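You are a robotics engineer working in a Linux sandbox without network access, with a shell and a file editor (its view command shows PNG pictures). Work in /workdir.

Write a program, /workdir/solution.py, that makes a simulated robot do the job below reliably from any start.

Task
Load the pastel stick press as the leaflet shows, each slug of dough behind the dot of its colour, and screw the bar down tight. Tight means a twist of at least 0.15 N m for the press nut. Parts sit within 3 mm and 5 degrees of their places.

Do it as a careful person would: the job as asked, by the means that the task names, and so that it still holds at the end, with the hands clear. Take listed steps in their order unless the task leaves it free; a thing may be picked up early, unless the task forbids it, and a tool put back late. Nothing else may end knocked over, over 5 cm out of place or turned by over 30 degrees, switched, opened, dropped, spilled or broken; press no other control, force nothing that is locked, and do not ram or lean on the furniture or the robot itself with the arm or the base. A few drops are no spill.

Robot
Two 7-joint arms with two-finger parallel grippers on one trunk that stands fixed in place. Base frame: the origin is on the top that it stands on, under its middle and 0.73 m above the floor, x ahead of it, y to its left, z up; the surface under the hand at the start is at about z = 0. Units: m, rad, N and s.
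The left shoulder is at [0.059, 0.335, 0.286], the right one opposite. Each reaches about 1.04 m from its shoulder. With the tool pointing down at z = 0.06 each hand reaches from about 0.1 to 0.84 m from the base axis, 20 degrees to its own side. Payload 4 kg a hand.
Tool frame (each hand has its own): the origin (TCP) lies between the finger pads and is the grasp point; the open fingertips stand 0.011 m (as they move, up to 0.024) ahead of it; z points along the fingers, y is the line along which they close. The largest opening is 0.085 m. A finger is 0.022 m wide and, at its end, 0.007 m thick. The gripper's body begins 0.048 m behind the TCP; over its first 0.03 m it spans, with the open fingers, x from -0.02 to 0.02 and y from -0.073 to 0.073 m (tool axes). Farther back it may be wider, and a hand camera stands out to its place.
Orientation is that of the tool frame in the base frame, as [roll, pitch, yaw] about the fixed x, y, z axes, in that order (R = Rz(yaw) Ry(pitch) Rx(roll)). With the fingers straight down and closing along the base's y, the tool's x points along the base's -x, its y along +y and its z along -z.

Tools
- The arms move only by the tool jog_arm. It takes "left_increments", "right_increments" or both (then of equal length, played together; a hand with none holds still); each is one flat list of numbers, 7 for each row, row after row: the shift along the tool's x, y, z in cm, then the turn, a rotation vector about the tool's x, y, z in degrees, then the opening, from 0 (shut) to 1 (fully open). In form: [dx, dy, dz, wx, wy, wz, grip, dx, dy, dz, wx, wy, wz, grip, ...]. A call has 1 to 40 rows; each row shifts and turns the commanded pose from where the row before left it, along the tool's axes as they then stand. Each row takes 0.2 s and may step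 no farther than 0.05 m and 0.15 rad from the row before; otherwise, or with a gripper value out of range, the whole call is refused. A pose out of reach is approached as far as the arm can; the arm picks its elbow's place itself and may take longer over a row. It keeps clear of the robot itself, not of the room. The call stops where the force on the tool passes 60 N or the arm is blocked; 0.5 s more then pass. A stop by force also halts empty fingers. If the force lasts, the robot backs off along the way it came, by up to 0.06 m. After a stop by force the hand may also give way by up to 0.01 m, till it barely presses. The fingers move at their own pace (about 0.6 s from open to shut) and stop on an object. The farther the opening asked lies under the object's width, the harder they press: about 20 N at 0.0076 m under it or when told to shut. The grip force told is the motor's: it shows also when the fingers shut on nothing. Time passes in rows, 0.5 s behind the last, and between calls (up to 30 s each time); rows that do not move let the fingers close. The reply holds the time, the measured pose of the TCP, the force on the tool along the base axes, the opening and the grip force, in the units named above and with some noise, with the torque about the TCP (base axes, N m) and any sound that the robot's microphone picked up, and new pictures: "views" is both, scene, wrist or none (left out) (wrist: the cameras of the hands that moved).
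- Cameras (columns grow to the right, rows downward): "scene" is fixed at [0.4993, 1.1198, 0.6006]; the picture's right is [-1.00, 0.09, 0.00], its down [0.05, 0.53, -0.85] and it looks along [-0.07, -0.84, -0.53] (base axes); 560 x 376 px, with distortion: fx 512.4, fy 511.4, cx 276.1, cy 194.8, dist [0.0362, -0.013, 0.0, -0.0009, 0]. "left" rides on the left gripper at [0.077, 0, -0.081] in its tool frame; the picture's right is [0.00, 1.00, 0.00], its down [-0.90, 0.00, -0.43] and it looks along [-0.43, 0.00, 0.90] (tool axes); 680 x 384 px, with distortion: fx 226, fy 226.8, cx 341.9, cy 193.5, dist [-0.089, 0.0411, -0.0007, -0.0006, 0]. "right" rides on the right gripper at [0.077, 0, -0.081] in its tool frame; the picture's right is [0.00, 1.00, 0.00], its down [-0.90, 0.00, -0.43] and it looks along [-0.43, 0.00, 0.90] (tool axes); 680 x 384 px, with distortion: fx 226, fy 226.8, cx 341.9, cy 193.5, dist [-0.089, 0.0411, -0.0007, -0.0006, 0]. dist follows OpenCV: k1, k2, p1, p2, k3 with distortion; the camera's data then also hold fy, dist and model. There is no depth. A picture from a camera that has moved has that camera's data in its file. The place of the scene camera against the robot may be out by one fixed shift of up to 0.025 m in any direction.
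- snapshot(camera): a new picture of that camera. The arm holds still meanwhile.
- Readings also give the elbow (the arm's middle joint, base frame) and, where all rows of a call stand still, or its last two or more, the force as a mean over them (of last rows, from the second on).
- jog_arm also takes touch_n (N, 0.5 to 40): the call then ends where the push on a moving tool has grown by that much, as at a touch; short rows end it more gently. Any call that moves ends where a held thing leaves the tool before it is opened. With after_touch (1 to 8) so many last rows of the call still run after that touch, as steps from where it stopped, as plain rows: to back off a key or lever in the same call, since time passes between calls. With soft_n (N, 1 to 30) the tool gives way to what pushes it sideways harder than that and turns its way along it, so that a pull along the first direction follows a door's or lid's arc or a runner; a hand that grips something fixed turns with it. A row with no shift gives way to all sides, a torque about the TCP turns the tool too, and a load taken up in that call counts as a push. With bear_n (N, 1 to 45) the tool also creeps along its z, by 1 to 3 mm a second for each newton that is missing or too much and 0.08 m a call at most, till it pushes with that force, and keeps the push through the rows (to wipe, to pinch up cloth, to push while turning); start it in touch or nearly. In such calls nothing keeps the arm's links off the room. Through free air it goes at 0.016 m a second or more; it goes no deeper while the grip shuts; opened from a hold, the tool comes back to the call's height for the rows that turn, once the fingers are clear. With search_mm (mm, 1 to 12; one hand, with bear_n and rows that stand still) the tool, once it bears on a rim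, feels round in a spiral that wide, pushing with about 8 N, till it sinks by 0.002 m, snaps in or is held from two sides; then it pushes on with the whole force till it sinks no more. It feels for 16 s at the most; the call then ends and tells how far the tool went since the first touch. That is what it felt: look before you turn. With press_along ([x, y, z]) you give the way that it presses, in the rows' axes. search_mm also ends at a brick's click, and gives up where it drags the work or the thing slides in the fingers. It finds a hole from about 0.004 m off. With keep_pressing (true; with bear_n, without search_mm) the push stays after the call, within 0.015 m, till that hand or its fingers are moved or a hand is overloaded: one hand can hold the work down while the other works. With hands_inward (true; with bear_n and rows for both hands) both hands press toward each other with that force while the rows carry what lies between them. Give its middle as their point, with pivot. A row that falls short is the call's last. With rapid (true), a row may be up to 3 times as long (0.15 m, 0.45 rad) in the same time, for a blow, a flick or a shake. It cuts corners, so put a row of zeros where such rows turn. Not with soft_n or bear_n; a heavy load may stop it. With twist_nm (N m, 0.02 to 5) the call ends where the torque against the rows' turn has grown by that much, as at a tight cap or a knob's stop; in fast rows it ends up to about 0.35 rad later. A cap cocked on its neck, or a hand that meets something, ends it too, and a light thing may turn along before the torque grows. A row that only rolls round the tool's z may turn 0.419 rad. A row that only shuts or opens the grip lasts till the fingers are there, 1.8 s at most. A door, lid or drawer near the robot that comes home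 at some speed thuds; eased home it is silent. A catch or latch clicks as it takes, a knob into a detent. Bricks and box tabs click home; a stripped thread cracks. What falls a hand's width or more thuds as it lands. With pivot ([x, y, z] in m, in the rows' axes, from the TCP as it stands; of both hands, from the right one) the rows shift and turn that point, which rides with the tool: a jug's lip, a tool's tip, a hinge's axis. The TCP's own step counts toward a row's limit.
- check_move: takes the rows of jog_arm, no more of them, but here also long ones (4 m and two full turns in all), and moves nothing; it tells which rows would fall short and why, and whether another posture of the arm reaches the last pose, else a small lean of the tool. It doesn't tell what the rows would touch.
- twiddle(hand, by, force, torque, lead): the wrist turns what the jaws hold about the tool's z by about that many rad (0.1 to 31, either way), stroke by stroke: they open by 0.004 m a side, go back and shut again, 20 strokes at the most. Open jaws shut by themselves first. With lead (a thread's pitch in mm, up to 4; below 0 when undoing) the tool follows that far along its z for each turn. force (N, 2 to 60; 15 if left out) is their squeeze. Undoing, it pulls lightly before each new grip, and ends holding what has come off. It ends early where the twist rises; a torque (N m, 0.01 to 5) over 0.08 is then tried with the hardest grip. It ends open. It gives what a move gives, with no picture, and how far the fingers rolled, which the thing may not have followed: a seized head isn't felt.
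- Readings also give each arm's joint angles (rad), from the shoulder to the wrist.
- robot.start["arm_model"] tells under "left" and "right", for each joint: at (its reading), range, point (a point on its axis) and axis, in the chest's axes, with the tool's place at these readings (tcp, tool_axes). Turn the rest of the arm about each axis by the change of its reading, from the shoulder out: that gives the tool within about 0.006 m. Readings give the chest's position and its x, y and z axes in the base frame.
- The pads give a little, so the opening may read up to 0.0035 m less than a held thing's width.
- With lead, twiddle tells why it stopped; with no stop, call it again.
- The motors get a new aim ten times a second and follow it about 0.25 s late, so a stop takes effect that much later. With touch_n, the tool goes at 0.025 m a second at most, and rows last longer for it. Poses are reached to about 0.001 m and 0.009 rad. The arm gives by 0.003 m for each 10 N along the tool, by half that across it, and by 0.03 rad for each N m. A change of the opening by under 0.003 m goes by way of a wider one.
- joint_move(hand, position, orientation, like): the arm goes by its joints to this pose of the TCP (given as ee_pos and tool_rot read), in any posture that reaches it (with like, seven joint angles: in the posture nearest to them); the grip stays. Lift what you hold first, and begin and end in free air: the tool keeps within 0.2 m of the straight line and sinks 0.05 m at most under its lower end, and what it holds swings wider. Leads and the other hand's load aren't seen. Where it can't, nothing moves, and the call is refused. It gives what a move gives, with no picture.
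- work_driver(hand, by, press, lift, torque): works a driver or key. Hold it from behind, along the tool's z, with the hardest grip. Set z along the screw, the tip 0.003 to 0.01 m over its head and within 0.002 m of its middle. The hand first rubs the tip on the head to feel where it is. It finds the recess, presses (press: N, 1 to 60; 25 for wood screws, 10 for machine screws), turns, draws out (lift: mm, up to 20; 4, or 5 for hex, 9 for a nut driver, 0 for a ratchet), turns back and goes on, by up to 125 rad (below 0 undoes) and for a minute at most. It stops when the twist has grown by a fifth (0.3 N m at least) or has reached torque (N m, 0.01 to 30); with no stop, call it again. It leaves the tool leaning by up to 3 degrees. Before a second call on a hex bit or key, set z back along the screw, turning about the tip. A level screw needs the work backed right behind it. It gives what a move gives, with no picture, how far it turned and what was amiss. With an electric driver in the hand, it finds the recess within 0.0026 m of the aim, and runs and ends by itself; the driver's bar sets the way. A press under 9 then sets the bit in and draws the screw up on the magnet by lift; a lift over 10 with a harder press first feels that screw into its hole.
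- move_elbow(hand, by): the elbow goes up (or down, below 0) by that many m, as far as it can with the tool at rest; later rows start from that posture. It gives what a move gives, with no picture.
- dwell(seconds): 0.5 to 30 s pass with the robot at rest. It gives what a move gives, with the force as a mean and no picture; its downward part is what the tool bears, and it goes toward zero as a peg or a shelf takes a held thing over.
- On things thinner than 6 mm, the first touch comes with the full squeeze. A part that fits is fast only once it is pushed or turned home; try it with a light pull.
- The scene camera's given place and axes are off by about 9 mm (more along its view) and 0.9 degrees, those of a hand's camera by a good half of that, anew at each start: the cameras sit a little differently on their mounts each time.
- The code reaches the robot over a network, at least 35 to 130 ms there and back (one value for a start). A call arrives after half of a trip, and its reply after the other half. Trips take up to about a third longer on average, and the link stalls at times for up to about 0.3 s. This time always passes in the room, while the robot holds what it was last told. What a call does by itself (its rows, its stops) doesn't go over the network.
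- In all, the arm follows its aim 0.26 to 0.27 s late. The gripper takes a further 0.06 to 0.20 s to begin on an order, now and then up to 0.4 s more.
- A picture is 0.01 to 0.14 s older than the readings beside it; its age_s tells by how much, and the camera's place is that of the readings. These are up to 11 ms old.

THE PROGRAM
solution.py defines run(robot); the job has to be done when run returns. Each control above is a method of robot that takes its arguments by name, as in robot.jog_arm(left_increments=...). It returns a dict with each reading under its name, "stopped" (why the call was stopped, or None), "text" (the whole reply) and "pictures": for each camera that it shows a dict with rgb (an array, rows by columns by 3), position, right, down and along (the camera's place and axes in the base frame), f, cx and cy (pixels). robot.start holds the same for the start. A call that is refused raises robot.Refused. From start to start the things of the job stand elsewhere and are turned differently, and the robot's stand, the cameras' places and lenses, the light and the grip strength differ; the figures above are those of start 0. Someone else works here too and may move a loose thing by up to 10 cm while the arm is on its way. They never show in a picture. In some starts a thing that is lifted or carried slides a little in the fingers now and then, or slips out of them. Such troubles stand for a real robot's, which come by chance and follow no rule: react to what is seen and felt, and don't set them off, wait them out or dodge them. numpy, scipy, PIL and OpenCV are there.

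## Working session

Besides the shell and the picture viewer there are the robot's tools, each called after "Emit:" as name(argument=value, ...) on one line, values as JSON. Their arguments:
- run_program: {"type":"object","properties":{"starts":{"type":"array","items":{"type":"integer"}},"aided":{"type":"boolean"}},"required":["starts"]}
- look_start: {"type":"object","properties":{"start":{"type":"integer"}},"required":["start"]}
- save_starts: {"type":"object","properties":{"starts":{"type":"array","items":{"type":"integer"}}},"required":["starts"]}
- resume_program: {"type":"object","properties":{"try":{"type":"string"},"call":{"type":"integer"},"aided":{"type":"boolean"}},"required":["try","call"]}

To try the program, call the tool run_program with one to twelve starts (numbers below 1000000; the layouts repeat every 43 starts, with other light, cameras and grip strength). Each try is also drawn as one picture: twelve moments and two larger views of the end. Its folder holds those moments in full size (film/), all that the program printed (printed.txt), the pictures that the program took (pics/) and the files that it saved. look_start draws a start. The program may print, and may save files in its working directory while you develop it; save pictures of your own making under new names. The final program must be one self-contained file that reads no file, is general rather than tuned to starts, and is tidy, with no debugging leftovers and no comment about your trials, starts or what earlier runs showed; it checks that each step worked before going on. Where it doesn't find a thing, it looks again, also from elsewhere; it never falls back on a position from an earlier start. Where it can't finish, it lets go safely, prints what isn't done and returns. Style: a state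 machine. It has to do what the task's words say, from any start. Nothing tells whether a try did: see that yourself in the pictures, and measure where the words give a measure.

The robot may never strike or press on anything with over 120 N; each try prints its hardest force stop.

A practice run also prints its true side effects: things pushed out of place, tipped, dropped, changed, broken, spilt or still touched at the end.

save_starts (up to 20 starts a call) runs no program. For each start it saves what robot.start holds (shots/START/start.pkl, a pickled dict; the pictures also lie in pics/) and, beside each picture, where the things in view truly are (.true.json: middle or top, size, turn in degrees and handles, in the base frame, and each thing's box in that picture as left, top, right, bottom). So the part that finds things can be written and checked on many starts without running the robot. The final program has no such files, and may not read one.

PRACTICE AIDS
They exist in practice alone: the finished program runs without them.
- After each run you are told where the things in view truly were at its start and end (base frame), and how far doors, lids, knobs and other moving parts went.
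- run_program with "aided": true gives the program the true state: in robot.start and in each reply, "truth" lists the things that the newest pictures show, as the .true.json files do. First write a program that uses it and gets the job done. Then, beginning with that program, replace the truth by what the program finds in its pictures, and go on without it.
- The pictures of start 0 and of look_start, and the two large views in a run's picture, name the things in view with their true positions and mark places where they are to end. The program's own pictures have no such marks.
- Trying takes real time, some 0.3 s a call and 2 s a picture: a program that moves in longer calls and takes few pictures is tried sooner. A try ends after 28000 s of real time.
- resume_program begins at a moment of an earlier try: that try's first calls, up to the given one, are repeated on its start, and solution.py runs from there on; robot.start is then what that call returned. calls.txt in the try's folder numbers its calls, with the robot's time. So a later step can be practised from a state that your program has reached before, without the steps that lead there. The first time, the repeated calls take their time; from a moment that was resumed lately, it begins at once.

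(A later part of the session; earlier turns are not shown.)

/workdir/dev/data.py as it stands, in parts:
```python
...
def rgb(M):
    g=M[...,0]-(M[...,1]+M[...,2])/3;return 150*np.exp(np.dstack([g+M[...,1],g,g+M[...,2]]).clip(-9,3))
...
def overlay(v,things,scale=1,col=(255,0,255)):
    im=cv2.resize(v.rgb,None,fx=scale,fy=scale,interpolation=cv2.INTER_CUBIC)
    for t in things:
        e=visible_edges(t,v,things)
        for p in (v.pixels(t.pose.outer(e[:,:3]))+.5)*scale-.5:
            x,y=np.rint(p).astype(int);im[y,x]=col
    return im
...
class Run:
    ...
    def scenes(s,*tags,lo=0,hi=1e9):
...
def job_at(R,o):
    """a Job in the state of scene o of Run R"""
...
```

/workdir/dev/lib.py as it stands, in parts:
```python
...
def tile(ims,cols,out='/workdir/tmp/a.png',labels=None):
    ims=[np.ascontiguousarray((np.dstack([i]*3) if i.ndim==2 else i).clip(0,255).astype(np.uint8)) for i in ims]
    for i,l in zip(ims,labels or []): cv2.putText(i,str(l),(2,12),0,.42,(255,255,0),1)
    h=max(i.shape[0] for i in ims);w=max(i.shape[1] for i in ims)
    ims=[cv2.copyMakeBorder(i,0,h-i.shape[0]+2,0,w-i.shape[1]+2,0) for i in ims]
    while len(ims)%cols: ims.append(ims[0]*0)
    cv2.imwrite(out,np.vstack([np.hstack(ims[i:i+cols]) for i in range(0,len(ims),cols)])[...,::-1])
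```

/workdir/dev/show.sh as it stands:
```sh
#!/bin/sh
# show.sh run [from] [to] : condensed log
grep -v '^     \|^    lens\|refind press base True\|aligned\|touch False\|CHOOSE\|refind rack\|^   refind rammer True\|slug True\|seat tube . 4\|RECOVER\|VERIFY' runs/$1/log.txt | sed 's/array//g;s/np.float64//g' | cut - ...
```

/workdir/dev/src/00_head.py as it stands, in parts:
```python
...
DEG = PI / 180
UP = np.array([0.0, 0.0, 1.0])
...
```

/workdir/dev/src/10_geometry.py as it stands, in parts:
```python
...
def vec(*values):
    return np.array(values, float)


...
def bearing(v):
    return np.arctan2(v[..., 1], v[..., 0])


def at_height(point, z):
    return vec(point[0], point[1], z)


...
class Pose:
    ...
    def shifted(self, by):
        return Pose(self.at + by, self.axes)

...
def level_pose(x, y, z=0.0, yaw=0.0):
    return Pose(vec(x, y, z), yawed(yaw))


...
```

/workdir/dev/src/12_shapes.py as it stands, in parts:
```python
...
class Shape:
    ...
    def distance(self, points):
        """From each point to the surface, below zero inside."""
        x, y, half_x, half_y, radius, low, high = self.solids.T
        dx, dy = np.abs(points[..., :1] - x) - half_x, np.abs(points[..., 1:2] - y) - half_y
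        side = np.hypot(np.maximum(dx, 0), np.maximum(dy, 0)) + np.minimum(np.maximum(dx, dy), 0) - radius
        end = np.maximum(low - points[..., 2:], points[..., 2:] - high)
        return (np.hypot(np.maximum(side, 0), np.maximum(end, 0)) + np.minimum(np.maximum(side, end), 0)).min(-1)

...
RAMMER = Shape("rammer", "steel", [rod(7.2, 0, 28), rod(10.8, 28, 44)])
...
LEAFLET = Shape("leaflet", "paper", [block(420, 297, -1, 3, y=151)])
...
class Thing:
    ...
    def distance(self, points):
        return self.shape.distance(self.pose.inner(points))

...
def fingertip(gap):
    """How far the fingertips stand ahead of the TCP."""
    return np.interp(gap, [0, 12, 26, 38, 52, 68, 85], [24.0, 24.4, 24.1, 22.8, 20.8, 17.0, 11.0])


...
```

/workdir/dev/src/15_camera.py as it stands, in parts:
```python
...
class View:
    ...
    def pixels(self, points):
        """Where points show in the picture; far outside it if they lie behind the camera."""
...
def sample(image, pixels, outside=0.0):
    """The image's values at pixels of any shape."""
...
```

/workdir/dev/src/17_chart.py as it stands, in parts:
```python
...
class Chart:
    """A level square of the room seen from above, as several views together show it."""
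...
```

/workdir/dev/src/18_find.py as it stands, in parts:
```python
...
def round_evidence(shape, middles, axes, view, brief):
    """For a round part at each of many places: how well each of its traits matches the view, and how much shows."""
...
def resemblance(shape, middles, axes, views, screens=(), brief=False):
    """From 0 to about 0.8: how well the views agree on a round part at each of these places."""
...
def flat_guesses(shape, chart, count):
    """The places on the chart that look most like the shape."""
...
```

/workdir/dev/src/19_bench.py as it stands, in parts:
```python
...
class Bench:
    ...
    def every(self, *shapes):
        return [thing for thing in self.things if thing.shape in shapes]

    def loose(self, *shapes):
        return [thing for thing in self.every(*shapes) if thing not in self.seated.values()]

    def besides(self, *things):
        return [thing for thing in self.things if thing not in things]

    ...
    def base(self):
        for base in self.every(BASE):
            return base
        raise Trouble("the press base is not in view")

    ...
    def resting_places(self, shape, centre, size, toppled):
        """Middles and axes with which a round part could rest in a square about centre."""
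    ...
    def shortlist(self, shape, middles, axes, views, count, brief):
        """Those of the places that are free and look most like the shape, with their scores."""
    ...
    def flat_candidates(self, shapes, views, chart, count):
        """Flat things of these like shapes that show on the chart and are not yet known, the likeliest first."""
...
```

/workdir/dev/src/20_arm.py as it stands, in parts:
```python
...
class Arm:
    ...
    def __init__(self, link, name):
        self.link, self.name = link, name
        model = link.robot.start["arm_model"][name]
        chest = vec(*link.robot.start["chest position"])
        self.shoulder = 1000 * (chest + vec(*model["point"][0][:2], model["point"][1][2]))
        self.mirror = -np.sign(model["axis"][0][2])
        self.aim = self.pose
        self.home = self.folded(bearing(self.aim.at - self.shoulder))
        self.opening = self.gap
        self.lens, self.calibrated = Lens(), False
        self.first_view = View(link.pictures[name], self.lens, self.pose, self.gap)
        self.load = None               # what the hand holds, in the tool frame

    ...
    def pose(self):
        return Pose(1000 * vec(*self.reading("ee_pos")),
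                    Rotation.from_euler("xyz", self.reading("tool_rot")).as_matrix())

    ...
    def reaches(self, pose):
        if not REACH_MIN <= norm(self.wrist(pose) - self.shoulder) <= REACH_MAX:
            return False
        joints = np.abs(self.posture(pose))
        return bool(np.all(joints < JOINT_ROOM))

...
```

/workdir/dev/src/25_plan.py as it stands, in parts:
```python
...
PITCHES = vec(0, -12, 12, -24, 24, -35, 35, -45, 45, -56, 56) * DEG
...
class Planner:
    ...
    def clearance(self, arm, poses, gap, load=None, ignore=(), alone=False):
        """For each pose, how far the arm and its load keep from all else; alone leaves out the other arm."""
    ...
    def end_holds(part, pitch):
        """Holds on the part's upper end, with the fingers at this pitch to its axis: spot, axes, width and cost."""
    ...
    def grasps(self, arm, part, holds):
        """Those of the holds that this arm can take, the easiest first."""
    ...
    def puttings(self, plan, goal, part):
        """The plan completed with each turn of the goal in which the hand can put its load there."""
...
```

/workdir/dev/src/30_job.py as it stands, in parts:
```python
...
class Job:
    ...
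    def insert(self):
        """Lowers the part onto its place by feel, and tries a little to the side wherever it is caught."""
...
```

```bash
cd /workdir; cat dev/src/15_camera.py dev/src/16_fit.py dev/src/17_chart.py; grep -v '^ *-\?[0-9]\+ \+-\?[0-9]\+ ' dev/src/18_find.py | cut -c1-200; cat dev/lib.py
```

```text
# ---------------------------------------------------------------- the cameras

CAMERA_TILT = np.arcsin(0.43)
CAMERA_MOUNT = Pose(vec(77, 0, -81.2), np.array([[0, -np.cos(CAMERA_TILT), -np.sin(CAMERA_TILT)],
                                                 [1, 0, 0],
                                                 [0, -np.sin(CAMERA_TILT), np.cos(CAMERA_TILT)]]))
BENCH_TONE = np.float32([0.0, -0.15, -0.02])


@dataclass(eq=False)
class Lens:
    """What is learnt about how a camera sits on its mount."""
    error: np.ndarray = field(default_factory=lambda: np.zeros(9))   # shift, turn (mrad), f, cx, cy


class View:
    """A picture and the place it was taken from."""

    def __init__(self, picture, lens, tool=None, gap=None, load=None):
        self.picture, self.lens, self.tool, self.gap, self.load = picture, lens, tool, gap, load
        self.rgb = picture["rgb"]
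        self.focal = vec(picture["f"], picture.get("fy", picture["f"]))
        self.centre = vec(picture["cx"], picture["cy"])
        self.distortion = vec(*picture.get("dist", np.zeros(5)))
        if tool is None:
            axes = np.array([picture["right"], picture["down"], picture["along"]]).T
            self.nominal = Pose(1000 * vec(*picture["position"]), axes)
        else:
            self.nominal = tool @ CAMERA_MOUNT

    def renewed(self):
        """The same view, worked out afresh with what is now known of the lens."""
        return View(self.picture, self.lens, self.tool, self.gap, self.load)

    def taken_from(self, tool):
        """The view as if the hand had stood elsewhere."""
        other = copy(self)
        other.open, other.nominal = self.open, tool @ CAMERA_MOUNT
        return other

    @property
    def eye(self):
        return self.nominal @ Pose(self.lens.error[:3], turn(self.lens.error[3:6] / 1000))

    def pixels(self, points):
        """Where points show in the picture; far outside it if they lie behind the camera."""
        eye, kind = self.eye, points.dtype
        local = (points.reshape(-1, 3) - eye.at.astype(kind)) @ eye.axes.astype(kind)
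        depth = np.maximum(local[:, 2], 1.0)
        x, y = np.clip(local[:, 0] / depth, -4, 4), np.clip(local[:, 1] / depth, -4, 4)
        k1, k2, p1, p2, k3 = self.distortion.tolist()
        fx, fy, cx, cy = np.r_[self.focal + self.lens.error[6], self.centre + self.lens.error[7:]].tolist()
        r = x * x + y * y
        near = np.minimum(r, 3.5)
        scale = 1 + near * (k1 + near * (k2 + near * k3)) + 2 * (p1 * y + p2 * x)
        return np.stack([(x * scale + p2 * r) * fx + cx, (y * scale + p1 * r) * fy + cy], -1).reshape(*points.shape[:-1], 2)

    def nearness(self, points):
        """How much the picture counts for points at this distance."""
        return 1 / (0.5 + (norm(points - self.eye.at) / (2.6 * self.focal[0])) ** 3)

    def cover(self, points):
        return sample(self.open, self.pixels(points)) * self.nearness(points)

    @cached_property
    def open(self):
        """1 where the picture shows the room, 0 at its border and where the hand and its load are."""
        mask = np.zeros(self.rgb.shape[:2], np.float32)
        mask[3:-3, 3:-3] = 1
        if self.tool is not None:
            mask[-45:] = 0
            balls = hand_balls(round(self.gap))
            balls = balls[balls[:, 2] > -62]
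            if self.load:
                balls = np.vstack([balls, self.load.balls + (0, 0, 0, 1.5)])
            centres = self.tool.outer(balls[:, :3])
            sizes = (balls[:, 3] + 1.5) * self.focal[0] / np.maximum(self.eye.inner(centres)[:, 2], 25)
            for pixel, size in zip(self.pixels(centres), sizes):
                cv2.circle(mask, np.rint(pixel).astype(int).tolist(), int(size + 1.5), 0, -1)
        return mask

    @cached_property
    def smooth(self):
        return cv2.GaussianBlur(self.rgb.astype(np.float32), (0, 0), 0.7)

    @cached_property
    def tones(self):
        """Lightness, redness and blueness as logarithms, with the bench's own colour at BENCH_TONE."""
        red, green, blue = np.moveaxis(np.log(self.smooth + 8), -1, 0)
        tones = np.dstack([(red + green + blue) / 3, red - green, blue - green])
        plain = tones[::4, ::4][(self.open[::4, ::4] > 0) & (np.abs(tones[::4, ::4, 0] - 4.8) < 0.6)]
        if len(plain) > 100:
            greenest = plain[np.argsort(plain[:, 1])][len(plain) // 10:len(plain) // 3]
            tones -= np.median(greenest, 0) - BENCH_TONE
        return tones

    @cached_property
    def grain(self):
        """The direction across the edge at each pixel, as cosine and sine of twice its angle, whatever the contrast."""
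        level = np.log(self.smooth + 25)
        dx, dy = (cv2.Scharr(level, -1, *order, scale=1 / 32) for order in ((1, 0), (0, 1)))
        power = (dx * dx + dy * dy).mean(-1)
        floor = 3 * float(np.percentile(power[::3, ::3], 30)) + 0.004 ** 2 + 0.25 * cv2.GaussianBlur(power, (0, 0), 2)
        return np.dstack([(dx * dx - dy * dy).mean(-1), 2 * (dx * dy).mean(-1)]) * (self.open / (power + floor))[..., None]

    def edge_match(self, points, directions):
        """For each point, from -1 to 1: how well the picture has an edge there along its direction."""
        pixels = self.pixels(points)
        dx, dy = np.moveaxis(self.pixels(points + directions) - pixels, -1, 0)
        grain = sample(self.grain, pixels)
        match = (grain[..., 0] * (dy * dy - dx * dx) - grain[..., 1] * 2 * dx * dy) / (dx * dx + dy * dy + 1e-12)
        return match, sample(self.open, pixels)


def sample(image, pixels, outside=0.0):
    """The image's values at pixels of any shape."""
    shape = pixels.shape[:-1]
    flat = pixels.reshape(-1, 2).astype(np.float32)
    padded = np.zeros((-(-max(len(flat), 1) // 512) * 512, 2), np.float32)
    padded[:len(flat)] = flat
    values = cv2.remap(image, padded.reshape(-1, 512, 2), None, cv2.INTER_LINEAR, borderValue=(outside,) * 4)
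    return values.reshape(len(padded), -1)[:len(flat)].reshape(shape + image.shape[2:])


# ---------------------------------------------------------------- fitting shapes to pictures

LEVEL_PLAY = vec(5, 5, 0, 0, 0, 0.1)              # how far a fit may shift and turn a thing
LOOSE_PLAY = vec(5, 5, 5, 0.2, 0.2, 0.2)
FALLEN_PLAY = vec(15, 8, 10, 0.5, 0.1, 0.1)
HELD_PLAY = vec(1.5, 0.3, 3, 0.01, 0.06, 0.01)
THREADED_PLAY = vec(0.5, 0.5, 4, 0, 0, 0)
LENS_PLAY = vec(5, 5, 6, 10, 10, 10, 0.7, 0.7, 0.7)


@dataclass
class Sighting:
    """Points on a thing's edges, and the lines in one picture on which they were found."""
    thing: Thing
    view: View
    points: np.ndarray
    normals: np.ndarray
    found: np.ndarray
    weights: np.ndarray

    def misses(self):
        return ((self.view.pixels(self.thing.pose.outer(self.points)) - self.found) * self.normals).sum(-1)


def visible_edges(thing, view, others):
    eye = view.eye.at
    edges = thing.shape.edges(thing.pose.inner(eye))
    edges = edges[sample(view.open, view.pixels(thing.pose.outer(edges[:, :3]))) > 0.99]
    sight = np.linspace(thing.middle, eye, 12)
    for other in {thing, *others}:
        if len(edges) and other.distance(sight).min() < thing.shape.extent + 20:
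            edges = edges[~other.hides(thing.pose.outer(edges[:, :3]), eye)]
    return edges


def sight_edges(thing, view, edges, reach):
    """Looks across each expected edge, up to reach pixels away, for the real one."""
    pixels = view.pixels(thing.pose.outer(edges[:, :3]))
    along = unit(view.pixels(thing.pose.outer(edges[:, :3] + edges[:, 3:])) - pixels)
    normals = along[:, ::-1] * (1, -1)
    offsets = np.arange(-reach - 1, reach + 1.1, 0.5)
    across = pixels[:, None] + offsets[:, None] * normals[:, None]
    profile = sum(sample(view.smooth, across + side * along[:, None]) for side in (-1, 0, 1)) / 3
    slope = norm(profile[:, 2:] - profile[:, :-2])
    before, here, after = slope[:, :-2], slope[:, 1:-1], slope[:, 2:]
    appeal = (here >= before) * (here > after) * np.sqrt(here) * np.exp(-(offsets[2:-2] / reach) ** 2)
    best = appeal.argmax(1)
    before, here, after, appeal = (values[np.arange(len(best)), best] for values in (before, here, after, appeal))
    offset = offsets[2:-2][best] + np.clip(0.25 * (after - before) / (2 * here - before - after + 1e-6), -0.25, 0.25)
    weights = (appeal > 0) * here ** 2 / (here ** 2 + 5.0 ** 2)
    return Sighting(thing, view, edges[:, :3], normals, pixels + offset[:, None] * normals, weights)


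def fit(things, views, others=(), play=LEVEL_PLAY, axes=np.eye(3), lens=None, reach=4):
    """Moves the things, and the lens if given, until their edges lie on those in the pictures.

    Gives the share of the expected edges that were found."""
    pairs = [(thing, view, visible_edges(thing, view, others)) for thing in things for view in views]
    pairs = [pair for pair in pairs if len(pair[2]) > 5]
    if not pairs:
        return 0.0
    first = [(thing.pose, thing.middle) for thing in things]
    scale = np.r_[np.tile(play, len(things)), LENS_PLAY * (lens is not None)]
    free = np.flatnonzero(scale)
    state = np.r_[np.zeros(6 * len(things)), lens.error / LENS_PLAY if lens else np.zeros(9)]

    def misses(trial):
        changes = trial * scale
        for thing, (pose, middle), change in zip(things, first, changes[:-9].reshape(-1, 6)):
            spin = turn(axes @ change[3:])
            thing.pose = Pose(middle + spin @ (pose.at - middle) + axes @ change[:3], spin @ pose.axes)
        if lens:
            lens.error = changes[-9:]
        return np.concatenate([sighting.misses() for sighting in sightings])

    for span in (reach, reach, max(2, reach // 2), 1.5):
        sightings = [sight_edges(*pair, span) for pair in pairs]
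        trust = np.concatenate([sighting.weights for sighting in sightings])
        miss = misses(state)
        slopes = np.array([(misses(state + 0.01 * np.eye(len(state))[i]) - miss) / 0.01 for i in free]).T
        step = np.zeros(len(free))
        for _ in range(6):
            weights = trust / (1 + ((miss + slopes @ step) / (0.5 * span)) ** 2) ** 2
            step = -np.linalg.solve(slopes.T * weights @ slopes + np.eye(len(free)), slopes.T * weights @ miss + state[free])
        state[free] += step
        miss = misses(state)
    return float(np.mean(trust * (np.abs(miss) < 1)))


# ---------------------------------------------------------------- finding things

class Chart:
    """A level square of the room seen from above, as several views together show it."""

    def __init__(self, views, centre, size, cell=2.0):
        span = np.arange(-size / 2, size / 2 + 0.1, cell)
        self.views, self.cell = views, cell
        self.points = centre + np.stack(np.meshgrid(span, span, [0.0]), -1)[:, :, 0]
        self.pixels = [view.pixels(self.points).astype(np.float32) for view in views]
        self.shown = np.array([sample(view.open, pixels) > 0.99 for view, pixels in zip(views, self.pixels)])
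        self.count = self.shown.sum(0)

    @cached_property
    def tones(self):
        """The median over the views, which is free of glare and of things at other heights."""
        stack = np.array([sample(view.tones, pixels) for view, pixels in zip(self.views, self.pixels)])
        stack[~self.shown] = 9.0
        return np.take_along_axis(np.sort(stack, 0), np.maximum(self.count - 1, 0)[None, ..., None] // 2, 0)[0]

    @cached_property
    def grain(self):
        """The direction across the edges on which the views agree, as cosine and sine of twice its angle."""
        total, weights = 0.0, 0.5
        for view, pixels, shown in zip(self.views, self.pixels, self.shown):
            across = np.sqrt(sample(view.grain, pixels).view(np.complex64)).view(np.float32)
            y, x = ((slope * across).sum(-1) for slope in np.gradient(pixels, axis=(0, 1)))
            weight = shown * view.nearness(self.points)
            total += np.dstack([x * x - y * y, 2 * x * y]) * (weight * (across ** 2).sum(-1) / (x * x + y * y + 1e-9))[..., None]
            weights += weight
        return np.float32(total / weights[..., None])

    def gather(self, image, offsets, weights=1.0):
        """For each cell, the mean of the image at these offsets from it, times their weights."""
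        cells = np.rint(offsets[:, 1::-1] / self.cell).astype(int)
        half = np.abs(cells).max()
        kernel = np.zeros((2 * half + 1,) * 2, np.float32)
        np.add.at(kernel, tuple((cells + half).T), weights / len(cells))
        return cv2.filter2D(np.float32(image), -1, kernel, borderType=cv2.BORDER_CONSTANT)


HUES = {"red": (0.95, -0.07, 0.3), "yellow": (0.09, -1.15, 0.25), "green": (-0.64, -0.72, 0.25),
        "blue": (-0.45, 0.64, 0.25), "purple": (0.43, 0.74, 0.25), "brass": (0.14, -0.77, 0.17),
        "wood": (0.17, -0.4, 0.12), "steel": (-0.02, -0.03, 0.08), "paper": (-0.02, -0.05, 0.07),
        "dark teal": (-0.3, 0.0, 0.1), "bench": (-0.17, -0.02, 0.06)}        # redness, blueness, tolerance

# A small network that tells the faint edge of clear plastic from other edges. Each row is one unit:
# its weights for the traits that edge_traits gives, its bias, and its weight in the answer.
VEIL_NET = np.float32([
    [   0,   15,   16,    0,  -43,  -19,    0,    7,   13,    4,   -8,   -5,  -10,   49,   23,  -24,  -32],
    [  -3,   17,   -2,   42,   -3,   17,  -34,    1,    5,   18,   11,   -8,    4,    7,   -4,   -5,   20],
    [  -1,   12,   -1,   -4,   13,   -6,   -4,  -32,    8,   16,    1,   -4,    7,   29,   49,   12,   17],
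    [  -4,   13,   36,   -5,   -2,   70,    3,   18,   29,    2,    9,    4,   -6,  -10,  -16,   -9,   30],
    [  -3,  -31,   -3,   15,  -28,   -5,   -7,    5,   -1,  -10,  -16,   -6,  -18,  -38,    5,   35,   22],
    [  -5,  -26,    3,  -23,   16,  -30,   21,   -1,   -4,  -25,  -17,    9,    0,  -12,    5,   47,  -26],
    [   1,  -41,  -41,   15,   -6,   19,   -9,   -3,  -10,   11,  -16,  -33,   16,    5,    5,   -6,  -30],
    [  -1,    4,    6,   -4,  -10,    6,    4,   -3,  -13,    1,    7,  -17,   -9,  -37,   85,   18,   31],
    [   1,   18,   11,    9,   12,    9,    6,  -19,  -29,   29,  -19,  -11,  -30,   -1,   12,  -34,  -23],
    [   5,   -9,   -3,   33,  -16,   16,   -2,   -6,    1,  -22,   -9,   -3,   21,  -45,   30,    4,   28],
    [  -1,   16,   -1,    6,   72,   -4,   -3,   -4,    5,   -1,  -39,    0,    7,  -11,   -3,   15,   33],
    [   3,    7,  -57,   -2,   -8,   11,   -1,    9,    1,   -2,    5,   -9,    0,  -18,   92,   -1,   41],
    [  -9,   -7,    7,   10,   40,  -21,  -40,   -6,    0,   -4,    3,   -5,   -5,    7,    7,   24,  -18],
    [  -2,    2,   -6,   -4,   27,  -73,    1,    0,    0,    0,   15,  -30,   10,   -2,   21,    5,   27],
    [  -2,    3,   23,   -2,   -4,   79,   -2,    4,   20,    6,    3,  -36,   -5,   -3,  -28,   26,  -32],
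    [   3,   16,   -6,   -9,   -5,    7,    2,   -2,   -6,    8,   11,  -14,   60,    0,    9,   48,  -27],
    [   0,  -14,   -3,   -3,  -21,   10,    2,   -8,   -4,    1,    8,   -1,   -8,  -64,   85,   -5,  -49],
    [   3,   12,   12,   -4,   14,   38,    3,    8,    3,  -29,  -28,  -18,  -12,  -26,   42,   33,  -34],
    [  -2,   23,  -13,    2,   69,  -26,   -1,   -9,   12,    7,   -4,  -24,   11,  -25,   -3,  -21,  -41],
    [   7,    0,  -61,    0,   -6,   -7,   -3,   -1,    2,   -3,   -5,   -1,   -5,    1,   84,  -22,  -49],
    [   2,   -1,  -17,    6,  -17,   13,   -8,    5,   18,    0,    9,  -36,   32,   33,   -8,  -15,   29],
    [  -3,   16,   -2,   32,   10,   45,  -11,   22,   10,    2,    3,   13,   -5,  -10,   -8,   26,  -22],
    [   2,  -18,   -4,  -12,  -53,    3,    7,   -4,    0,   -9,  -37,    1,  -15,   -4,   48,   -1,   37],
    [   0,    0,    0,    0,    0,    0,    0,    0,    0,    0,    0,    0,    0,    0,    0,   20,   40]]) / 20


def likeness(tones, colour):
    """From 0 to 1: how like the colour the tones are. A strong colour may show stronger still."""
    redness, blueness, tolerance = HUES[colour]
    hues = tones[..., 1:]
    if (strength := float(np.hypot(redness, blueness))) > 0.6:
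        hues = hues * (strength / np.maximum(norm(hues), strength))[..., None]
    return np.exp(-((hues[..., 0] - redness) ** 2 + (hues[..., 1] - blueness) ** 2) / (2 * tolerance ** 2))


def edge_traits(view, pixels, outward):
    """How the tones step across an edge at each pixel, how unevenly they do so along it, and the tones inside."""
    across, along = np.float32([-4, -1, 1, 4])[:, None, None, None], np.float32([-4.5, -1.5, 1.5, 4.5])[:, None, None]
    tones = sample(view.tones, pixels + along * outward[:, ::-1] * np.float32([1, -1]) + across * outward)
    steps = np.diff(tones, axis=0)
    means = steps.mean(1)
    unevenness = np.abs(steps[1] - means[1]).mean(0)
    return np.hstack([*np.arcsinh(means * np.float32([100, 50, 50])) / 2, np.arcsinh(200 * unevenness) / 2,
                      (tones[0].mean(0) - BENCH_TONE) * np.float32([2, 6, 6])])


def veil_match(view, points, directions, outward):
    """For each point, from 0 to 1: how much it looks like the edge of a clear thing; and whether it shows."""
    pixels = view.pixels(points)
    shown = sample(view.open, pixels) > 0.99
    points, pixels, match = points[shown], pixels[shown], np.zeros(shown.shape)
    if len(points):
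        normals = unit(view.pixels(points + directions[shown]) - pixels)[:, ::-1] * np.float32([1, -1])
        normals *= np.sign((normals * (view.pixels(points + outward[shown]) - pixels)).sum(-1, keepdims=True))
        units = np.maximum(edge_traits(view, pixels, normals) @ VEIL_NET[:, :-2].T + VEIL_NET[:, -2], 0)
        match[shown] = 0.5 + 0.5 * np.tanh(units @ VEIL_NET[:, -1] / 3)
    return match, shown


def facing(middles, axes, view):
    """Of rods at these places: the directions to their side and to their near face, as the view has them."""
    side = unit(np.cross(axes, np.float32(view.eye.at) - middles))
    return side, np.cross(side, axes)


def tube_outline(middles, axes, view, brief):
    """Points on the two sides and, unless brief, the two ends of each tube, their directions and their ways out."""
    middles, axes = np.float32(middles[:, None]), np.float32(axes[:, None])
    side, near = facing(middles, axes, view)
    spread = np.float32([0] if brief else [-0.75, -0.25, 0.25, 0.75])[:, None]
    radius, half = float(TUBE.width / 2), float(TUBE.height / 2)
    pieces = [(middles + way * radius * side + spread * half * axes, axes, way * side) for way in (-1, 1)]
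    for way in () if brief else (-1, 1):
        end = middles + way * half * axes
        out = near * np.sign(way * (axes * (end - np.float32(view.eye.at))).sum(-1, keepdims=True))
        pieces.append((end + radius * (np.sin(spread) * side + np.cos(spread) * out),
                       np.cos(spread) * side - np.sin(spread) * out, way * axes))
    return np.stack([np.broadcast_arrays(*piece) for piece in pieces], 1)


def round_evidence(shape, middles, axes, view, brief):
    """For a round part at each of many places: how well each of its traits matches the view, and how much shows."""
    if shape.clear:
        match, shown = veil_match(view, *tube_outline(middles, axes, view, brief))
        return match.sum(-1) / np.maximum(shown.sum(-1), 1), shown.mean(-1)
    if brief:
        pixels = view.pixels(np.float32(middles[None]))
        return likeness(sample(view.tones, pixels), shape.colour), sample(view.open, pixels)
    middles, axes = np.float32(middles[:, None]), np.float32(axes[:, None])
    side, near = facing(middles, axes, view)
    near *= np.sign((axes * (view.eye.at - middles)).sum(-1, keepdims=True))
    heights = vec(0.15, 0.33, 0.5, 0.72, 0.88) * shape.height
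    radii = np.float32(shape.radius(heights))[:, None]
    spine = middles + np.float32(heights - shape.height / 2)[:, None] * axes
    half = np.float32(shape.height / 2) * axes

    def tones(points):
        return sample(view.tones, view.pixels(points))

    (left, shown_left), (right, shown_right) = (view.edge_match(spine + way * radii * side, axes) for way in (-1, 1))
    outline = (0.3 * np.minimum(left, right) + 0.12 * (left + right)).mean(1)
    cos, sin = (np.float32(f(vec(50, 75, 105, 130) * DEG))[:, None] for f in (np.cos, np.sin))
    for end, radius, out in ((middles - half, radii[0], near), (middles + half, radii[-1], -near)):
        outline += 0.23 * view.edge_match(end + radius * (cos * side + sin * out), cos * out - sin * side)[0].mean(1)
    colour = sum(likeness(tones(spine + way * radii * side), shape.colour) for way in (-0.55, 0.55)).mean(1) / 2
    if shape.colour == "steel":
        beside = np.minimum(*(tones(spine + way * (radii + 5) * side) for way in (-1, 1)))
        gleam = tones(np.concatenate([spine, middles + half], 1))[..., 0].max(1) - beside[..., 0].mean(1)
        colour *= np.clip(0.5 + 3 * gleam, 0.2, 1.2)
    return np.array([outline, colour]), (shown_left * shown_right).mean(1)


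def resemblance(shape, middles, axes, views, screens=(), brief=False):
    """From 0 to about 0.8: how well the views agree on a round part at each of these places."""
    traits, total = 0.0, 0.3
    for view in views:
        evidence, shown = round_evidence(shape, middles, axes, view, brief)
        weight = shown * view.nearness(middles)
        for screen in screens:
            weight *= ~screen.hides(middles, view.eye.at)
        traits, total = traits + weight * evidence, total + weight
    score = np.prod(np.maximum(traits, 0) / total, 0) ** (1 / len(traits))
    return score ** 1.4 if shape.clear else score


def peaks(places, scores, count, apart):
    """The indices of the best scores whose places lie apart."""
    scores, chosen = scores.copy(), []
    while len(chosen) < count and scores.max(initial=0) > 0:
        chosen.append(scores.argmax())
        scores[norm(places - places[chosen[-1]]) < apart] = 0
    return chosen


def climb(shape, middles, axes, views, screens, loose):
    """Round parts at the best-looking places near these; only loose ones may rise and tilt."""
    dice, each = np.random.default_rng(0), np.arange(len(middles))
    for size in (4, 3, 3, 2, 1, 0.5) if loose else (2, 0.7):
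        steps = dice.normal(0, size, (160 if loose else 40, 6)) * (1, 1, loose, loose, loose, loose)
        steps[0] = 0
        middles, axes = middles[:, None] + steps[:, :3], unit(axes[:, None] + steps[:, 3:] / 20)
        scores = resemblance(shape, middles.reshape(-1, 3), axes.reshape(-1, 3), views, screens).reshape(len(each), -1)
        middles, axes = middles[each, scores.argmax(1)], axes[each, scores.argmax(1)]
    return [Thing(shape, Pose(middle - axis * shape.height / 2, turn(turn_between(UP, axis + 1e-6))), score)
            for middle, axis, score in zip(middles, axes, scores.max(1))]


def lines_through(cloud, weights, length, count):
    """Middles and directions of the lines of this length that pass through the most weight, all along them."""
    starts, ends = cloud[np.random.default_rng(0).choice(len(cloud), (2, 1500), p=(weights + 1e-9) / (weights + 1e-9).sum())]
    lines, totals = [], []
    for start, along in zip(starts, unit(ends - starts + 1e-3)):
        marks = (cloud - start) @ along
        near = (norm(cloud - start - marks[:, None] * along) < 13) & (np.abs(marks) < length)
        stretches = np.bincount((16 + 16 * marks[near] / length).astype(int), weights[near], 32)
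        sums = np.convolve(np.sqrt(stretches), np.ones(16), "valid")
        lines.append((start + along * length * (sums.argmax() - 8) / 16, along))
        totals.append(sums.max())
    return [lines[i] for i in peaks(np.array([middle for middle, _ in lines]), np.array(totals), count, 60)]


def patch(length, width, y=0.0):
    return np.array([(a, y + b, 0) for a in np.linspace(-length / 2, length / 2, 2 + int(length / 4))
                     for b in np.linspace(-width / 2, width / 2, 2 + int(width / 4))])


def flat_pattern(shape):
    """What a flat thing shows on a chart: its edges, and where it has and has not its colours."""
    if shape is LEAFLET:
        return (line_edge(vec(-210, 0, 0), vec(210, 0, 0)),
                [(["paper"], patch(420, 40, 30), 1.0), (["paper"], patch(420, 20, -20), -1.0)])
    edges = shape.creases[np.abs(shape.creases[:, 2] - shape.solids[0, 6]) < 1]
    face = patch(shape.length - 8, shape.width - 8)
    if shape is BASE:
        dots = np.vstack([patch(6, 6, DOT_Y) + (x, 0, 0) for x in SLOTS])
        return edges, [([shape.colour], face, 0.4), ([slug.colour for slug in SLUGS], dots, 0.8),
                       ([slug.colour for slug in SLUGS], dots + (PITCH / 2, 0, 0), -0.8)]
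    return edges, [([shape.colour], face, 1.0)]


def flat_guesses(shape, chart, count):
    """The places on the chart that look most like the shape."""
    edges, paint = flat_pattern(shape)
    hues = [sum(likeness(chart.tones, colour) for colour in colours) for colours, _, _ in paint]
    best, best_yaw = np.zeros((2, *chart.count.shape))
    for yaw in np.arange(0, 180 if shape in (PLATE, BAR) else 360, 1000 / shape.length) * DEG:
        spin, angles = yawed(yaw).T, 2 * (bearing(edges[:, 3:]) + yaw)
        outline = -sum(chart.gather(chart.grain[..., i], edges[:, :3] @ spin, f(angles)) for i, f in enumerate((np.cos, np.sin)))
        colour = sum(chart.gather(hue, points @ spin, weight) for hue, (_, points, weight) in zip(hues, paint))
        scores = np.sqrt(np.maximum(outline, 0) * np.maximum(colour, 0))
        best, best_yaw = np.maximum(best, scores), np.where(scores > best, yaw, best_yaw)
    places = chart.points.reshape(-1, 3)
    lean = Pose(vec(0, 0, 0), turn(vec(PI / 2 - LEAFLET_LEAN if shape is LEAFLET else 0, 0, 0)))
    return [Thing(shape, level_pose(*places[i, :2], 0, best_yaw.flat[i]) @ lean, best.flat[i])
            for i in peaks(places, best.ravel(), count, min(shape.width * 0.8, 64) if shape is not LEAFLET else 12)]


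def outline_match(thing, views, others=()):
    """From 0 to about 0.7: how well the views show edges where the thing's should be."""
    if thing.shape.clear:
        return resemblance(thing.shape, thing.middle[None], thing.axis[None], views)[0]
    match, total = 0.0, 10.0
    for view in views:
        edges = visible_edges(thing, view, others)
        weight = view.nearness(thing.middle)
        match += weight * view.edge_match(thing.pose.outer(edges[:, :3]), edges[:, 3:] @ thing.pose.axes.T)[0].sum()
        total += weight * len(edges)
    return match / total


import glob,pickle,sys,time,os
sys.path.insert(0,'/workdir/dev')
for _f in sorted(glob.glob('/workdir/dev/src/*.py')): exec(compile(open(_f).read(),_f,'exec'),globals())
from truth import truth
np.set_printoptions(suppress=True,linewidth=200,precision=2)
def shot(i): return pickle.load(open(f'/workdir/shots/{i}/start.pkl','rb'))
def records(d):
    d=glob.glob(f'/workdir/runs/{d}')[0];last={}
    for f in sorted(glob.glob(d+'/rec*.pkl'),key=lambda s:(len(s),s)):
        f=open(f,'rb')
        while True:
            try:
                name,kw,r=pickle.load(f)
                if isinstance(r,dict): r={**last,**r};last={k:v for k,v in r.items() if k.startswith(('left_','right_','clock'))}
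                yield name,kw,r
            except (EOFError,pickle.UnpicklingError): break
def decode(p): return dict(p,rgb=cv2.imdecode(p['rgb'],1)) if p['rgb'].ndim==1 else p
def tool_of(r,n): return Pose(1000*vec(*r[n+'_ee_pos']),Rotation.from_euler('xyz',r[n+'_tool_rot']).as_matrix())
def views_of(r,lenses):
    return [View(decode(p),lenses.setdefault(n,Lens()),*(() if n=='scene' else (tool_of(r,n),1000*r[n+'_finger_gap']))) for n,p in r['pictures'].items()]
def tile(ims,cols,out='/workdir/tmp/a.png',labels=None):
    ims=[np.ascontiguousarray((np.dstack([i]*3) if i.ndim==2 else i).clip(0,255).astype(np.uint8)) for i in ims]
    for i,l in zip(ims,labels or []): cv2.putText(i,str(l),(2,12),0,.42,(255,255,0),1)
    h=max(i.shape[0] for i in ims);w=max(i.shape[1] for i in ims)
    ims=[cv2.copyMakeBorder(i,0,h-i.shape[0]+2,0,w-i.shape[1]+2,0) for i in ims]
    while len(ims)%cols: ims.append(ims[0]*0)
    cv2.imwrite(out,np.vstack([np.hstack(ims[i:i+cols]) for i in range(0,len(ims),cols)])[...,::-1])
```

```bash
cd /workdir; cat > tmp/q.py <<'E'
import sys;sys.path.insert(0,'dev')
from data import *
R=Run('024_start29');o=next(R.scenes('stock'));b=o.bench
j=job_at(R,next(R.scenes('refind')));c=j.centre;print(c)
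ch=Chart(o.views,at_height(c,12),1200,3)
G=flat_guesses(LEAFLET,ch,8)
for g in G: print(g.pose.at,bearing(g.pose.axes[:,0])/DEG,g.score)
C=b.flat_candidates([LEAFLET],o.views,ch,8)
for g in C: print('c',g.pose.at,bearing(g.pose.axes[:,0])/DEG,g.score)
print([v.tool.at.round() for v in o.views])
tile([cv2.resize(overlay(v,C[:1]),None,fx=.6,fy=.6,interpolation=cv2.INTER_AREA) for v in o.views]+[rgb(ch.tones)[::-1][100:330]],4)
E
python3 tmp/q.py
```

```text
[563.21 487.21   7.33]
[890.21 511.21   0.  ] -43.333333333333314 0.5356732606887817
[881.21 520.21   0.  ] -43.333333333333314 0.5347138047218323
[899.21 502.21   0.  ] -43.333333333333314 0.5328919887542725
[872.21 529.21   0.  ] -43.333333333333314 0.5265882015228271
[908.21 493.21   0.  ] -43.333333333333314 0.5258426070213318
[860.21 541.21   0.  ] -45.7142857142857 0.5127083659172058
[623.21 283.21   0.  ] -131.42857142857144 0.5117294192314148
[920.21 484.21   0.  ] -43.333333333333314 0.5086418986320496
c [628.8  279.51   0.  ] -130.11386497503116 0.4258497624798934
c [864.6  547.02   0.  ] -44.85903517373952 0.3406096470231938
c [896.24 515.47   0.  ] -44.82799765259975 0.32979198347544586
c [904.38 507.37   0.  ] -44.83582073319284 0.32953885784262804
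c [877.82 533.81   0.  ] -44.853287438759736 0.3284151968269675
c [884.35 527.31   0.  ] -44.8331966582604 0.32665588003836493
c [921.37 490.49   0.  ] -44.8247502391951 0.3250801841130794
c [913.49 498.32   0.  ] -44.81304013725072 0.32037868794383906
[array([420., 505., 325.]), array([536., 514., 326.]), array([442., 667., 325.]), array([569., 684., 324.]), array([680., 345., 324.]), array([676., 256., 324.]), array([616., 607., 326.]), array([449., 421., 325.]), array([570., 339., 325.]), array([563., 249., 325.]), array([461., 331., 325.]), array([338., 414., 325.])]
```

View /workdir/tmp/a.png

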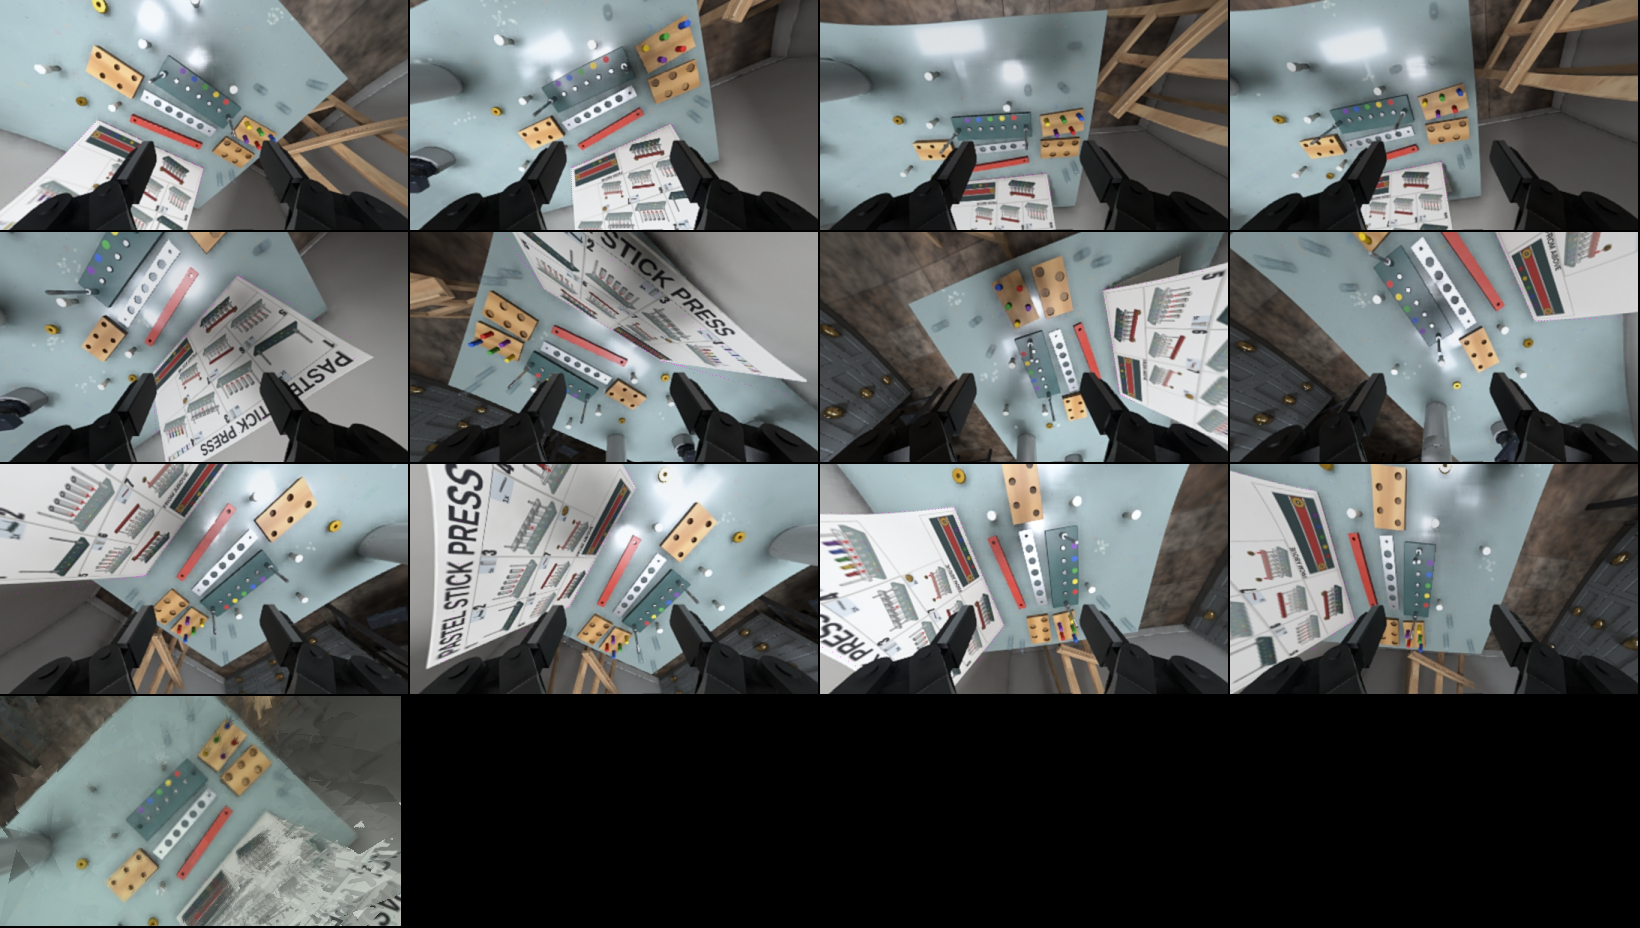

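```bash
cd /workdir; tail -qn1 runs/024*/log.txt; cat > tmp/q.py <<'E'
import sys;sys.path.insert(0,'dev')
from data import *
R=Run('024_start29');o=next(R.scenes('stock'));b=o.bench
T=np.array([1000*vec(*t['centre']) for t in R.R[0][2]['truth'] if 'rammer' in t['name']]);ax=np.tile(UP,(len(T),1))
print(T,resemblance(RAMMER,T,ax,o.views),resemblance(RAMMER,T,ax,o.views,brief=True))
for v in o.views[:12]:
    e,s=round_evidence(RAMMER,T,ax,v,False);print(e[0],e[1],s,sample(v.tones,v.pixels(T))[3])
o2=next(R.scenes('refind'));b=o2.bench;b.things=b.besides(*b.every(RAMMER))
m,a=b.resting_places(RAMMER,vec(563,487,0),1200,False);print(len(m));m,a,s=b.shortlist(RAMMER,m,a,o.views,3000+len(m)//20,True);print(s[[0,1000,-1]])
E
python3 tmp/q.py; sh dev/show.sh 024_start24 | tail -62 | head -36;  sh dev/show.sh 024_start36 | tail -42 | head -16
```

```text
END 476 1430.9 2068
END 393 1095.0 1433
END 567 1731.7 2500
END 288 779.0 1138
END 512 1525.1 2280
END 482 1488.6 2221
END 307 758.1 992
END 533 1526.0 2200
[[319.  89.  22.]
 [449. 222.  22.]
 [240. 510.  22.]
 [306. 370.  22.]
 [453. 575.  22.]] [0.61 0.6  0.64 0.64 0.61] [0.63 0.83 0.66 0.69 0.78]
[0.58 0.52 0.11 0.44 0.39] [0.79 0.98 0.97 0.91 1.11] [1.   1.   0.28 1.   1.  ] [ 0.18 -0.06 -0.04]
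[0.55 0.15 0.66 0.57 0.38] [0.7  1.06 0.81 0.67 1.1 ] [1. 0. 1. 1. 1.] [-0.49 -0.11 -0.06]
[0.62 0.   0.57 0.63 0.37] [0.85 1.15 0.81 0.67 0.99] [1. 0. 1. 1. 1.] [-0.32 -0.1  -0.07]
[0.63 0.63 0.66 0.63 0.49] [0.77 0.86 0.71 0.65 0.94] [1. 1. 1. 1. 1.] [-0.37 -0.1  -0.07]
[0.59 0.57 0.   0.67 0.  ] [0.82 0.95 0.52 0.74 0.45] [1. 1. 0. 1. 0.] [-0.35 -0.08 -0.08]
[0.3  0.59 0.58 0.64 0.24] [0.79 1.07 0.67 0.71 0.76] [0.25 1.   1.   1.   0.  ] [-0.33 -0.09 -0.05]
[0.   0.   0.62 0.62 0.51] [0.29 0.47 0.64 0.68 0.83] [0. 0. 1. 1. 1.] [-0.31 -0.09 -0.06]
[0.59 0.47 0.54 0.51 0.37] [0.73 1.05 0.81 0.55 1.01] [1. 1. 1. 1. 1.] [-0.27 -0.11 -0.05]
[0.   0.05 0.57 0.57 0.51] [0.45 0.58 0.84 0.91 0.8 ] [0. 1. 1. 1. 1.] [-0.32 -0.06 -0.07]
[0.   0.26 0.61 0.58 0.52] [0.45 1.07 0.65 0.83 0.62] [0. 1. 1. 1. 1.] [-0.14 -0.08 -0.07]
[0.   0.3  0.55 0.45 0.4 ] [0.45 1.15 0.82 1.11 0.79] [0. 1. 1. 1. 1.] [ 0.34 -0.05 -0.04]
[0.   0.41 0.41 0.25 0.42] [0.45 1.06 0.99 1.11 0.83] [0. 1. 1. 1. 1.] [ 0.37 -0.05 -0.03]
94188
[0.95 0.91 0.82]
   refind nut True [179.3 186.9   7. ] 0.76 
   plan left [209.4 254.5  28.2] pitch -24 open 53.4 cost 12 
[315 824s r1074] PICK nut 1
   held gap 28.5 [ 6.3 -0.  27.9] 
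[320 833s r1084] INSERT nut 1
   touch True [0.2 0.9 1.7] foot 127.8 F [1.5, 0.5, -1.8]
   seat nut 1 2 0.66 [-112.3   -0.5  128. ]
[327 850s r1110] LOCATE nut 2
   refind nut True [179.4 186.    7. ] 0.76 
   plan left [183.9 181.4  28.2] pitch -24 open 53.4 cost 12 
[330 861s r1122] PICK nut 2
   held gap 30.5 [ 5.2 -0.  28.6] 
[335 870s r1133] INSERT nut 2
   touch True [-0.4  0.5  0.4] foot 126.9 F [0.8, -0.5, -0.2]
   seat nut 2 2 0.69 [111.6  -0.7 127.9]
[345 892s r1164] SCREW 
   seat nut 2 2 0.66 [112.1   0.6 127.3]
  [350 twiddle] ['fingers rolled: 4.398', 'strokes: 2']
   twiddle ((4.400000000000004), 0.27, 1.25) (4.398, False) [210.5 354.4 154.4] [-0.332, -0.051, -0.161, 2.505, -0.005, 0.764, 2.22]
  [355 twiddle] ['fingers rolled: 4.398', 'strokes: 2']
   twiddle ((4.400000000000004), 0.27, 1.25) (4.398, False) [210.4 353.5 153.4] [-0.155, -0.052, 0.012, 2.512, -0.003, 0.761, 2.211]
  [360 twiddle] ['fingers rolled: 4.398', 'strokes: 2']
   twiddle ((4.400000000000004), 0.27, 1.25) (4.398, False) [210.7 354.8 153.4] [-0.255, -0.047, -0.086, 2.508, 0.0, 0.761, 2.21]
  [365 twiddle] ['fingers rolled: 4.398', 'strokes: 2']
   twiddle ((4.400000000000004), 0.27, 1.25) (4.398, False) [210.2 353.8 153.2] [-0.129, -0.051, 0.028, 2.512, 0.007, 0.759, 2.19]
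  [370 twiddle] ['fingers rolled: 4.398', 'strokes: 2']
   twiddle ((4.400000000000004), 0.27, 1.25) (4.398, False) [210.7 354.9 150.5] [-0.262, -0.037, -0.089, 2.512, -0.003, 0.749, 2.22]
!!! [372] screw None: there is no room to turn the nut
[373 1022s r1360] SCREW 
[376 1033s r1369] CALIBRATE 
[388 1079s r1413] SCREW 
   seat nut 2 1 False False
   seat nut 2 1 False False
!!! [392] screw None: nut 2 is not on its post
[392 1091s r1426] INSPECT 
!!! [393] inspect None: the right hand has no clear way
   held gap 22.2 [13.2  0.  48.3] err[0.1 0.1 0. ]
[266 644s r858] INSERT rammer 4
   seat rammer 4 2 0.43 False
[275 663s r884] LOCATE rammer 5
   plan left [ 142.3 -378.5   44.1] pitch 56 open 28.6 cost 97 STAGED
[277 671s r890] CALIBRATE rammer 5
[287 709s r936] LOCATE rammer 5
   plan left [ 142.8 -378.4   44.1] pitch 56 open 28.6 cost 94 STAGED
[291 730s r956] PICK rammer 5
!!! [291] pick rammer 5: the left hand has no clear way
[292 732s r958] LOCATE rammer 5
REFUSED joint_move it found no way there; nothing moved
REFUSED joint_move it found no way there; nothing moved
!!! [294] locate rammer 5: the left hand has no clear way
[294 738s r965] LOCATE rammer 5
!!! [295] locate rammer 5: the left hand has no clear way
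```

```bash
cd /workdir; grep -h "plan " runs/024_start{31,1,25,30,5}/log.txt | awk '{print}' | grep -v "pitch 0 \|pitch -12\|pitch 12" ; cat > tmp/q.py <<'E'
import sys;sys.path.insert(0,'dev')
from data import *
R=Run('024_start36');o=list(R.scenes('refind',hi=291))[-1];j=job_at(R,o);b=o.bench
print(R.R[0][2]['arm_model']['right']['range'])
part=[t for t in b.loose(RAMMER)][0];print(part.middle,[(t.shape.name,t.middle) for t in b.things if t.distance(part.middle)<200])
P=j.planner;arm=j.arms[0];print(arm.name,[(a.name,a.aim.at) for a in j.arms])
for pitch in PITCHES:
    H=list(P.end_holds(part,pitch));G=[Pose(s-(fingertip(w)-8)*a[:,2],a) for s,a,w,c in H]
    r=[arm.reaches(g) for g in G];r2=[arm.reaches(g) and arm.reaches(g.shifted(UP*100)) for g in G]
    g=P.grasps(arm,part,H)
    print(round(pitch/DEG),sum(r),sum(r2),P.clearance(arm,[x for x,k in zip(G,r2) if k],28,ignore=[part],alone=True) if any(r2) else '',len(g),[round(x.cost) for x in g[:2]],g and len(P.puttings(g[0],b.base.pose@level_pose(76,0,62),part)))
E
python3 tmp/q.py
```

```text
   plan left [222.  404.6  49.8] pitch -24 open 45.6 cost 12 
   plan left [135.1 246.4  48.3] pitch -35 open 45.6 cost 14 
   plan left [193.3 387.3  50. ] pitch -24 open 45.6 cost 16 
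   plan left [106.8 194.8  49.8] pitch -24 open 45.6 cost 13 
   plan left [342.1 486.4  26.6] pitch -47 open 45.6 cost 45 STAGED
   plan left [342.7 487.   26.5] pitch -47 open 45.6 cost 45 STAGED
   plan left [209.8  53.6  28.2] pitch 8 open 45.6 cost 66 STAGED
   plan left [380.4   1.5  27.8] pitch -38 open 45.6 cost 48 STAGED
   plan left [189.1 281.1  27.7] pitch -35 open 53.4 cost 16 
   plan right [ 171.2 -200.7   49.8] pitch -24 open 45.6 cost 11 
   plan right [ 171.1 -200.6   49.8] pitch -24 open 45.6 cost 11 
   plan right [  98.2 -228.3   27.7] pitch -35 open 53.4 cost 16 
   plan right [ 508.7 -269.5   27.1] pitch 2 open 53.4 cost 6 
   plan right [ 601.1 -697.9   65.8] pitch -4 open 46.2 cost 6 
   plan right [ 758.7 -652.7   52.9] pitch 24 open 38.2 cost 12 
   plan right [ 220.8 -260.    49.8] pitch -24 open 45.6 cost 12 
   plan right [ 211.8 -370.7   49.8] pitch -24 open 45.6 cost 11 
   plan right [ 467.8 -288.    24.4] pitch 56 open 53.4 cost 83 STAGED
[[-3.05433, 3.05433], [-2.19911, 2.19911], [-3.05433, 3.05433], [0.03491, 2.53073], [-3.05433, 3.05433], [-2.04204, 2.04204], [-3.05433, 3.05433]]
[ 130.67 -385.24   22.  ] [('leaflet', array([ 278.83, -610.54,  137.49])), ('bar', array([ 366.72, -494.54,    7.  ])), ('rammer', array([ 130.67, -385.24,   22.  ])), ('rack', array([ 254.65, -289.88,   10.  ]))]
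right [('right', array([ 128.3, -144.3,  420.5])), ('left', array([ 161.1, -152.7,  133.1]))]
0 0 0  0 [] []
-12 0 0  0 [] []
12 0 0  0 [] []
-24 0 0  0 [] []
24 0 0  0 [] []
-35 0 0  0 [] []
35 6 6 [-52.97 -38.32 -25.27 -16.3   -6.57 -13.83] 0 [] []
-45 0 0  0 [] []
45 12 12 [-13.97 -35.93 -11.98 -15.8  -47.24 -47.84 -31.05 -16.39  -8.15 -13.64  -3.42  -2.96] 0 [] []
-56 0 0  0 [] []
56 14 13 [-12.85 -20.11 -74.17 -46.1  -13.98 -31.23 -54.57 -30.45 -18.44  -8.24 -11.63 -12.85 -12.85] 0 [] []
```

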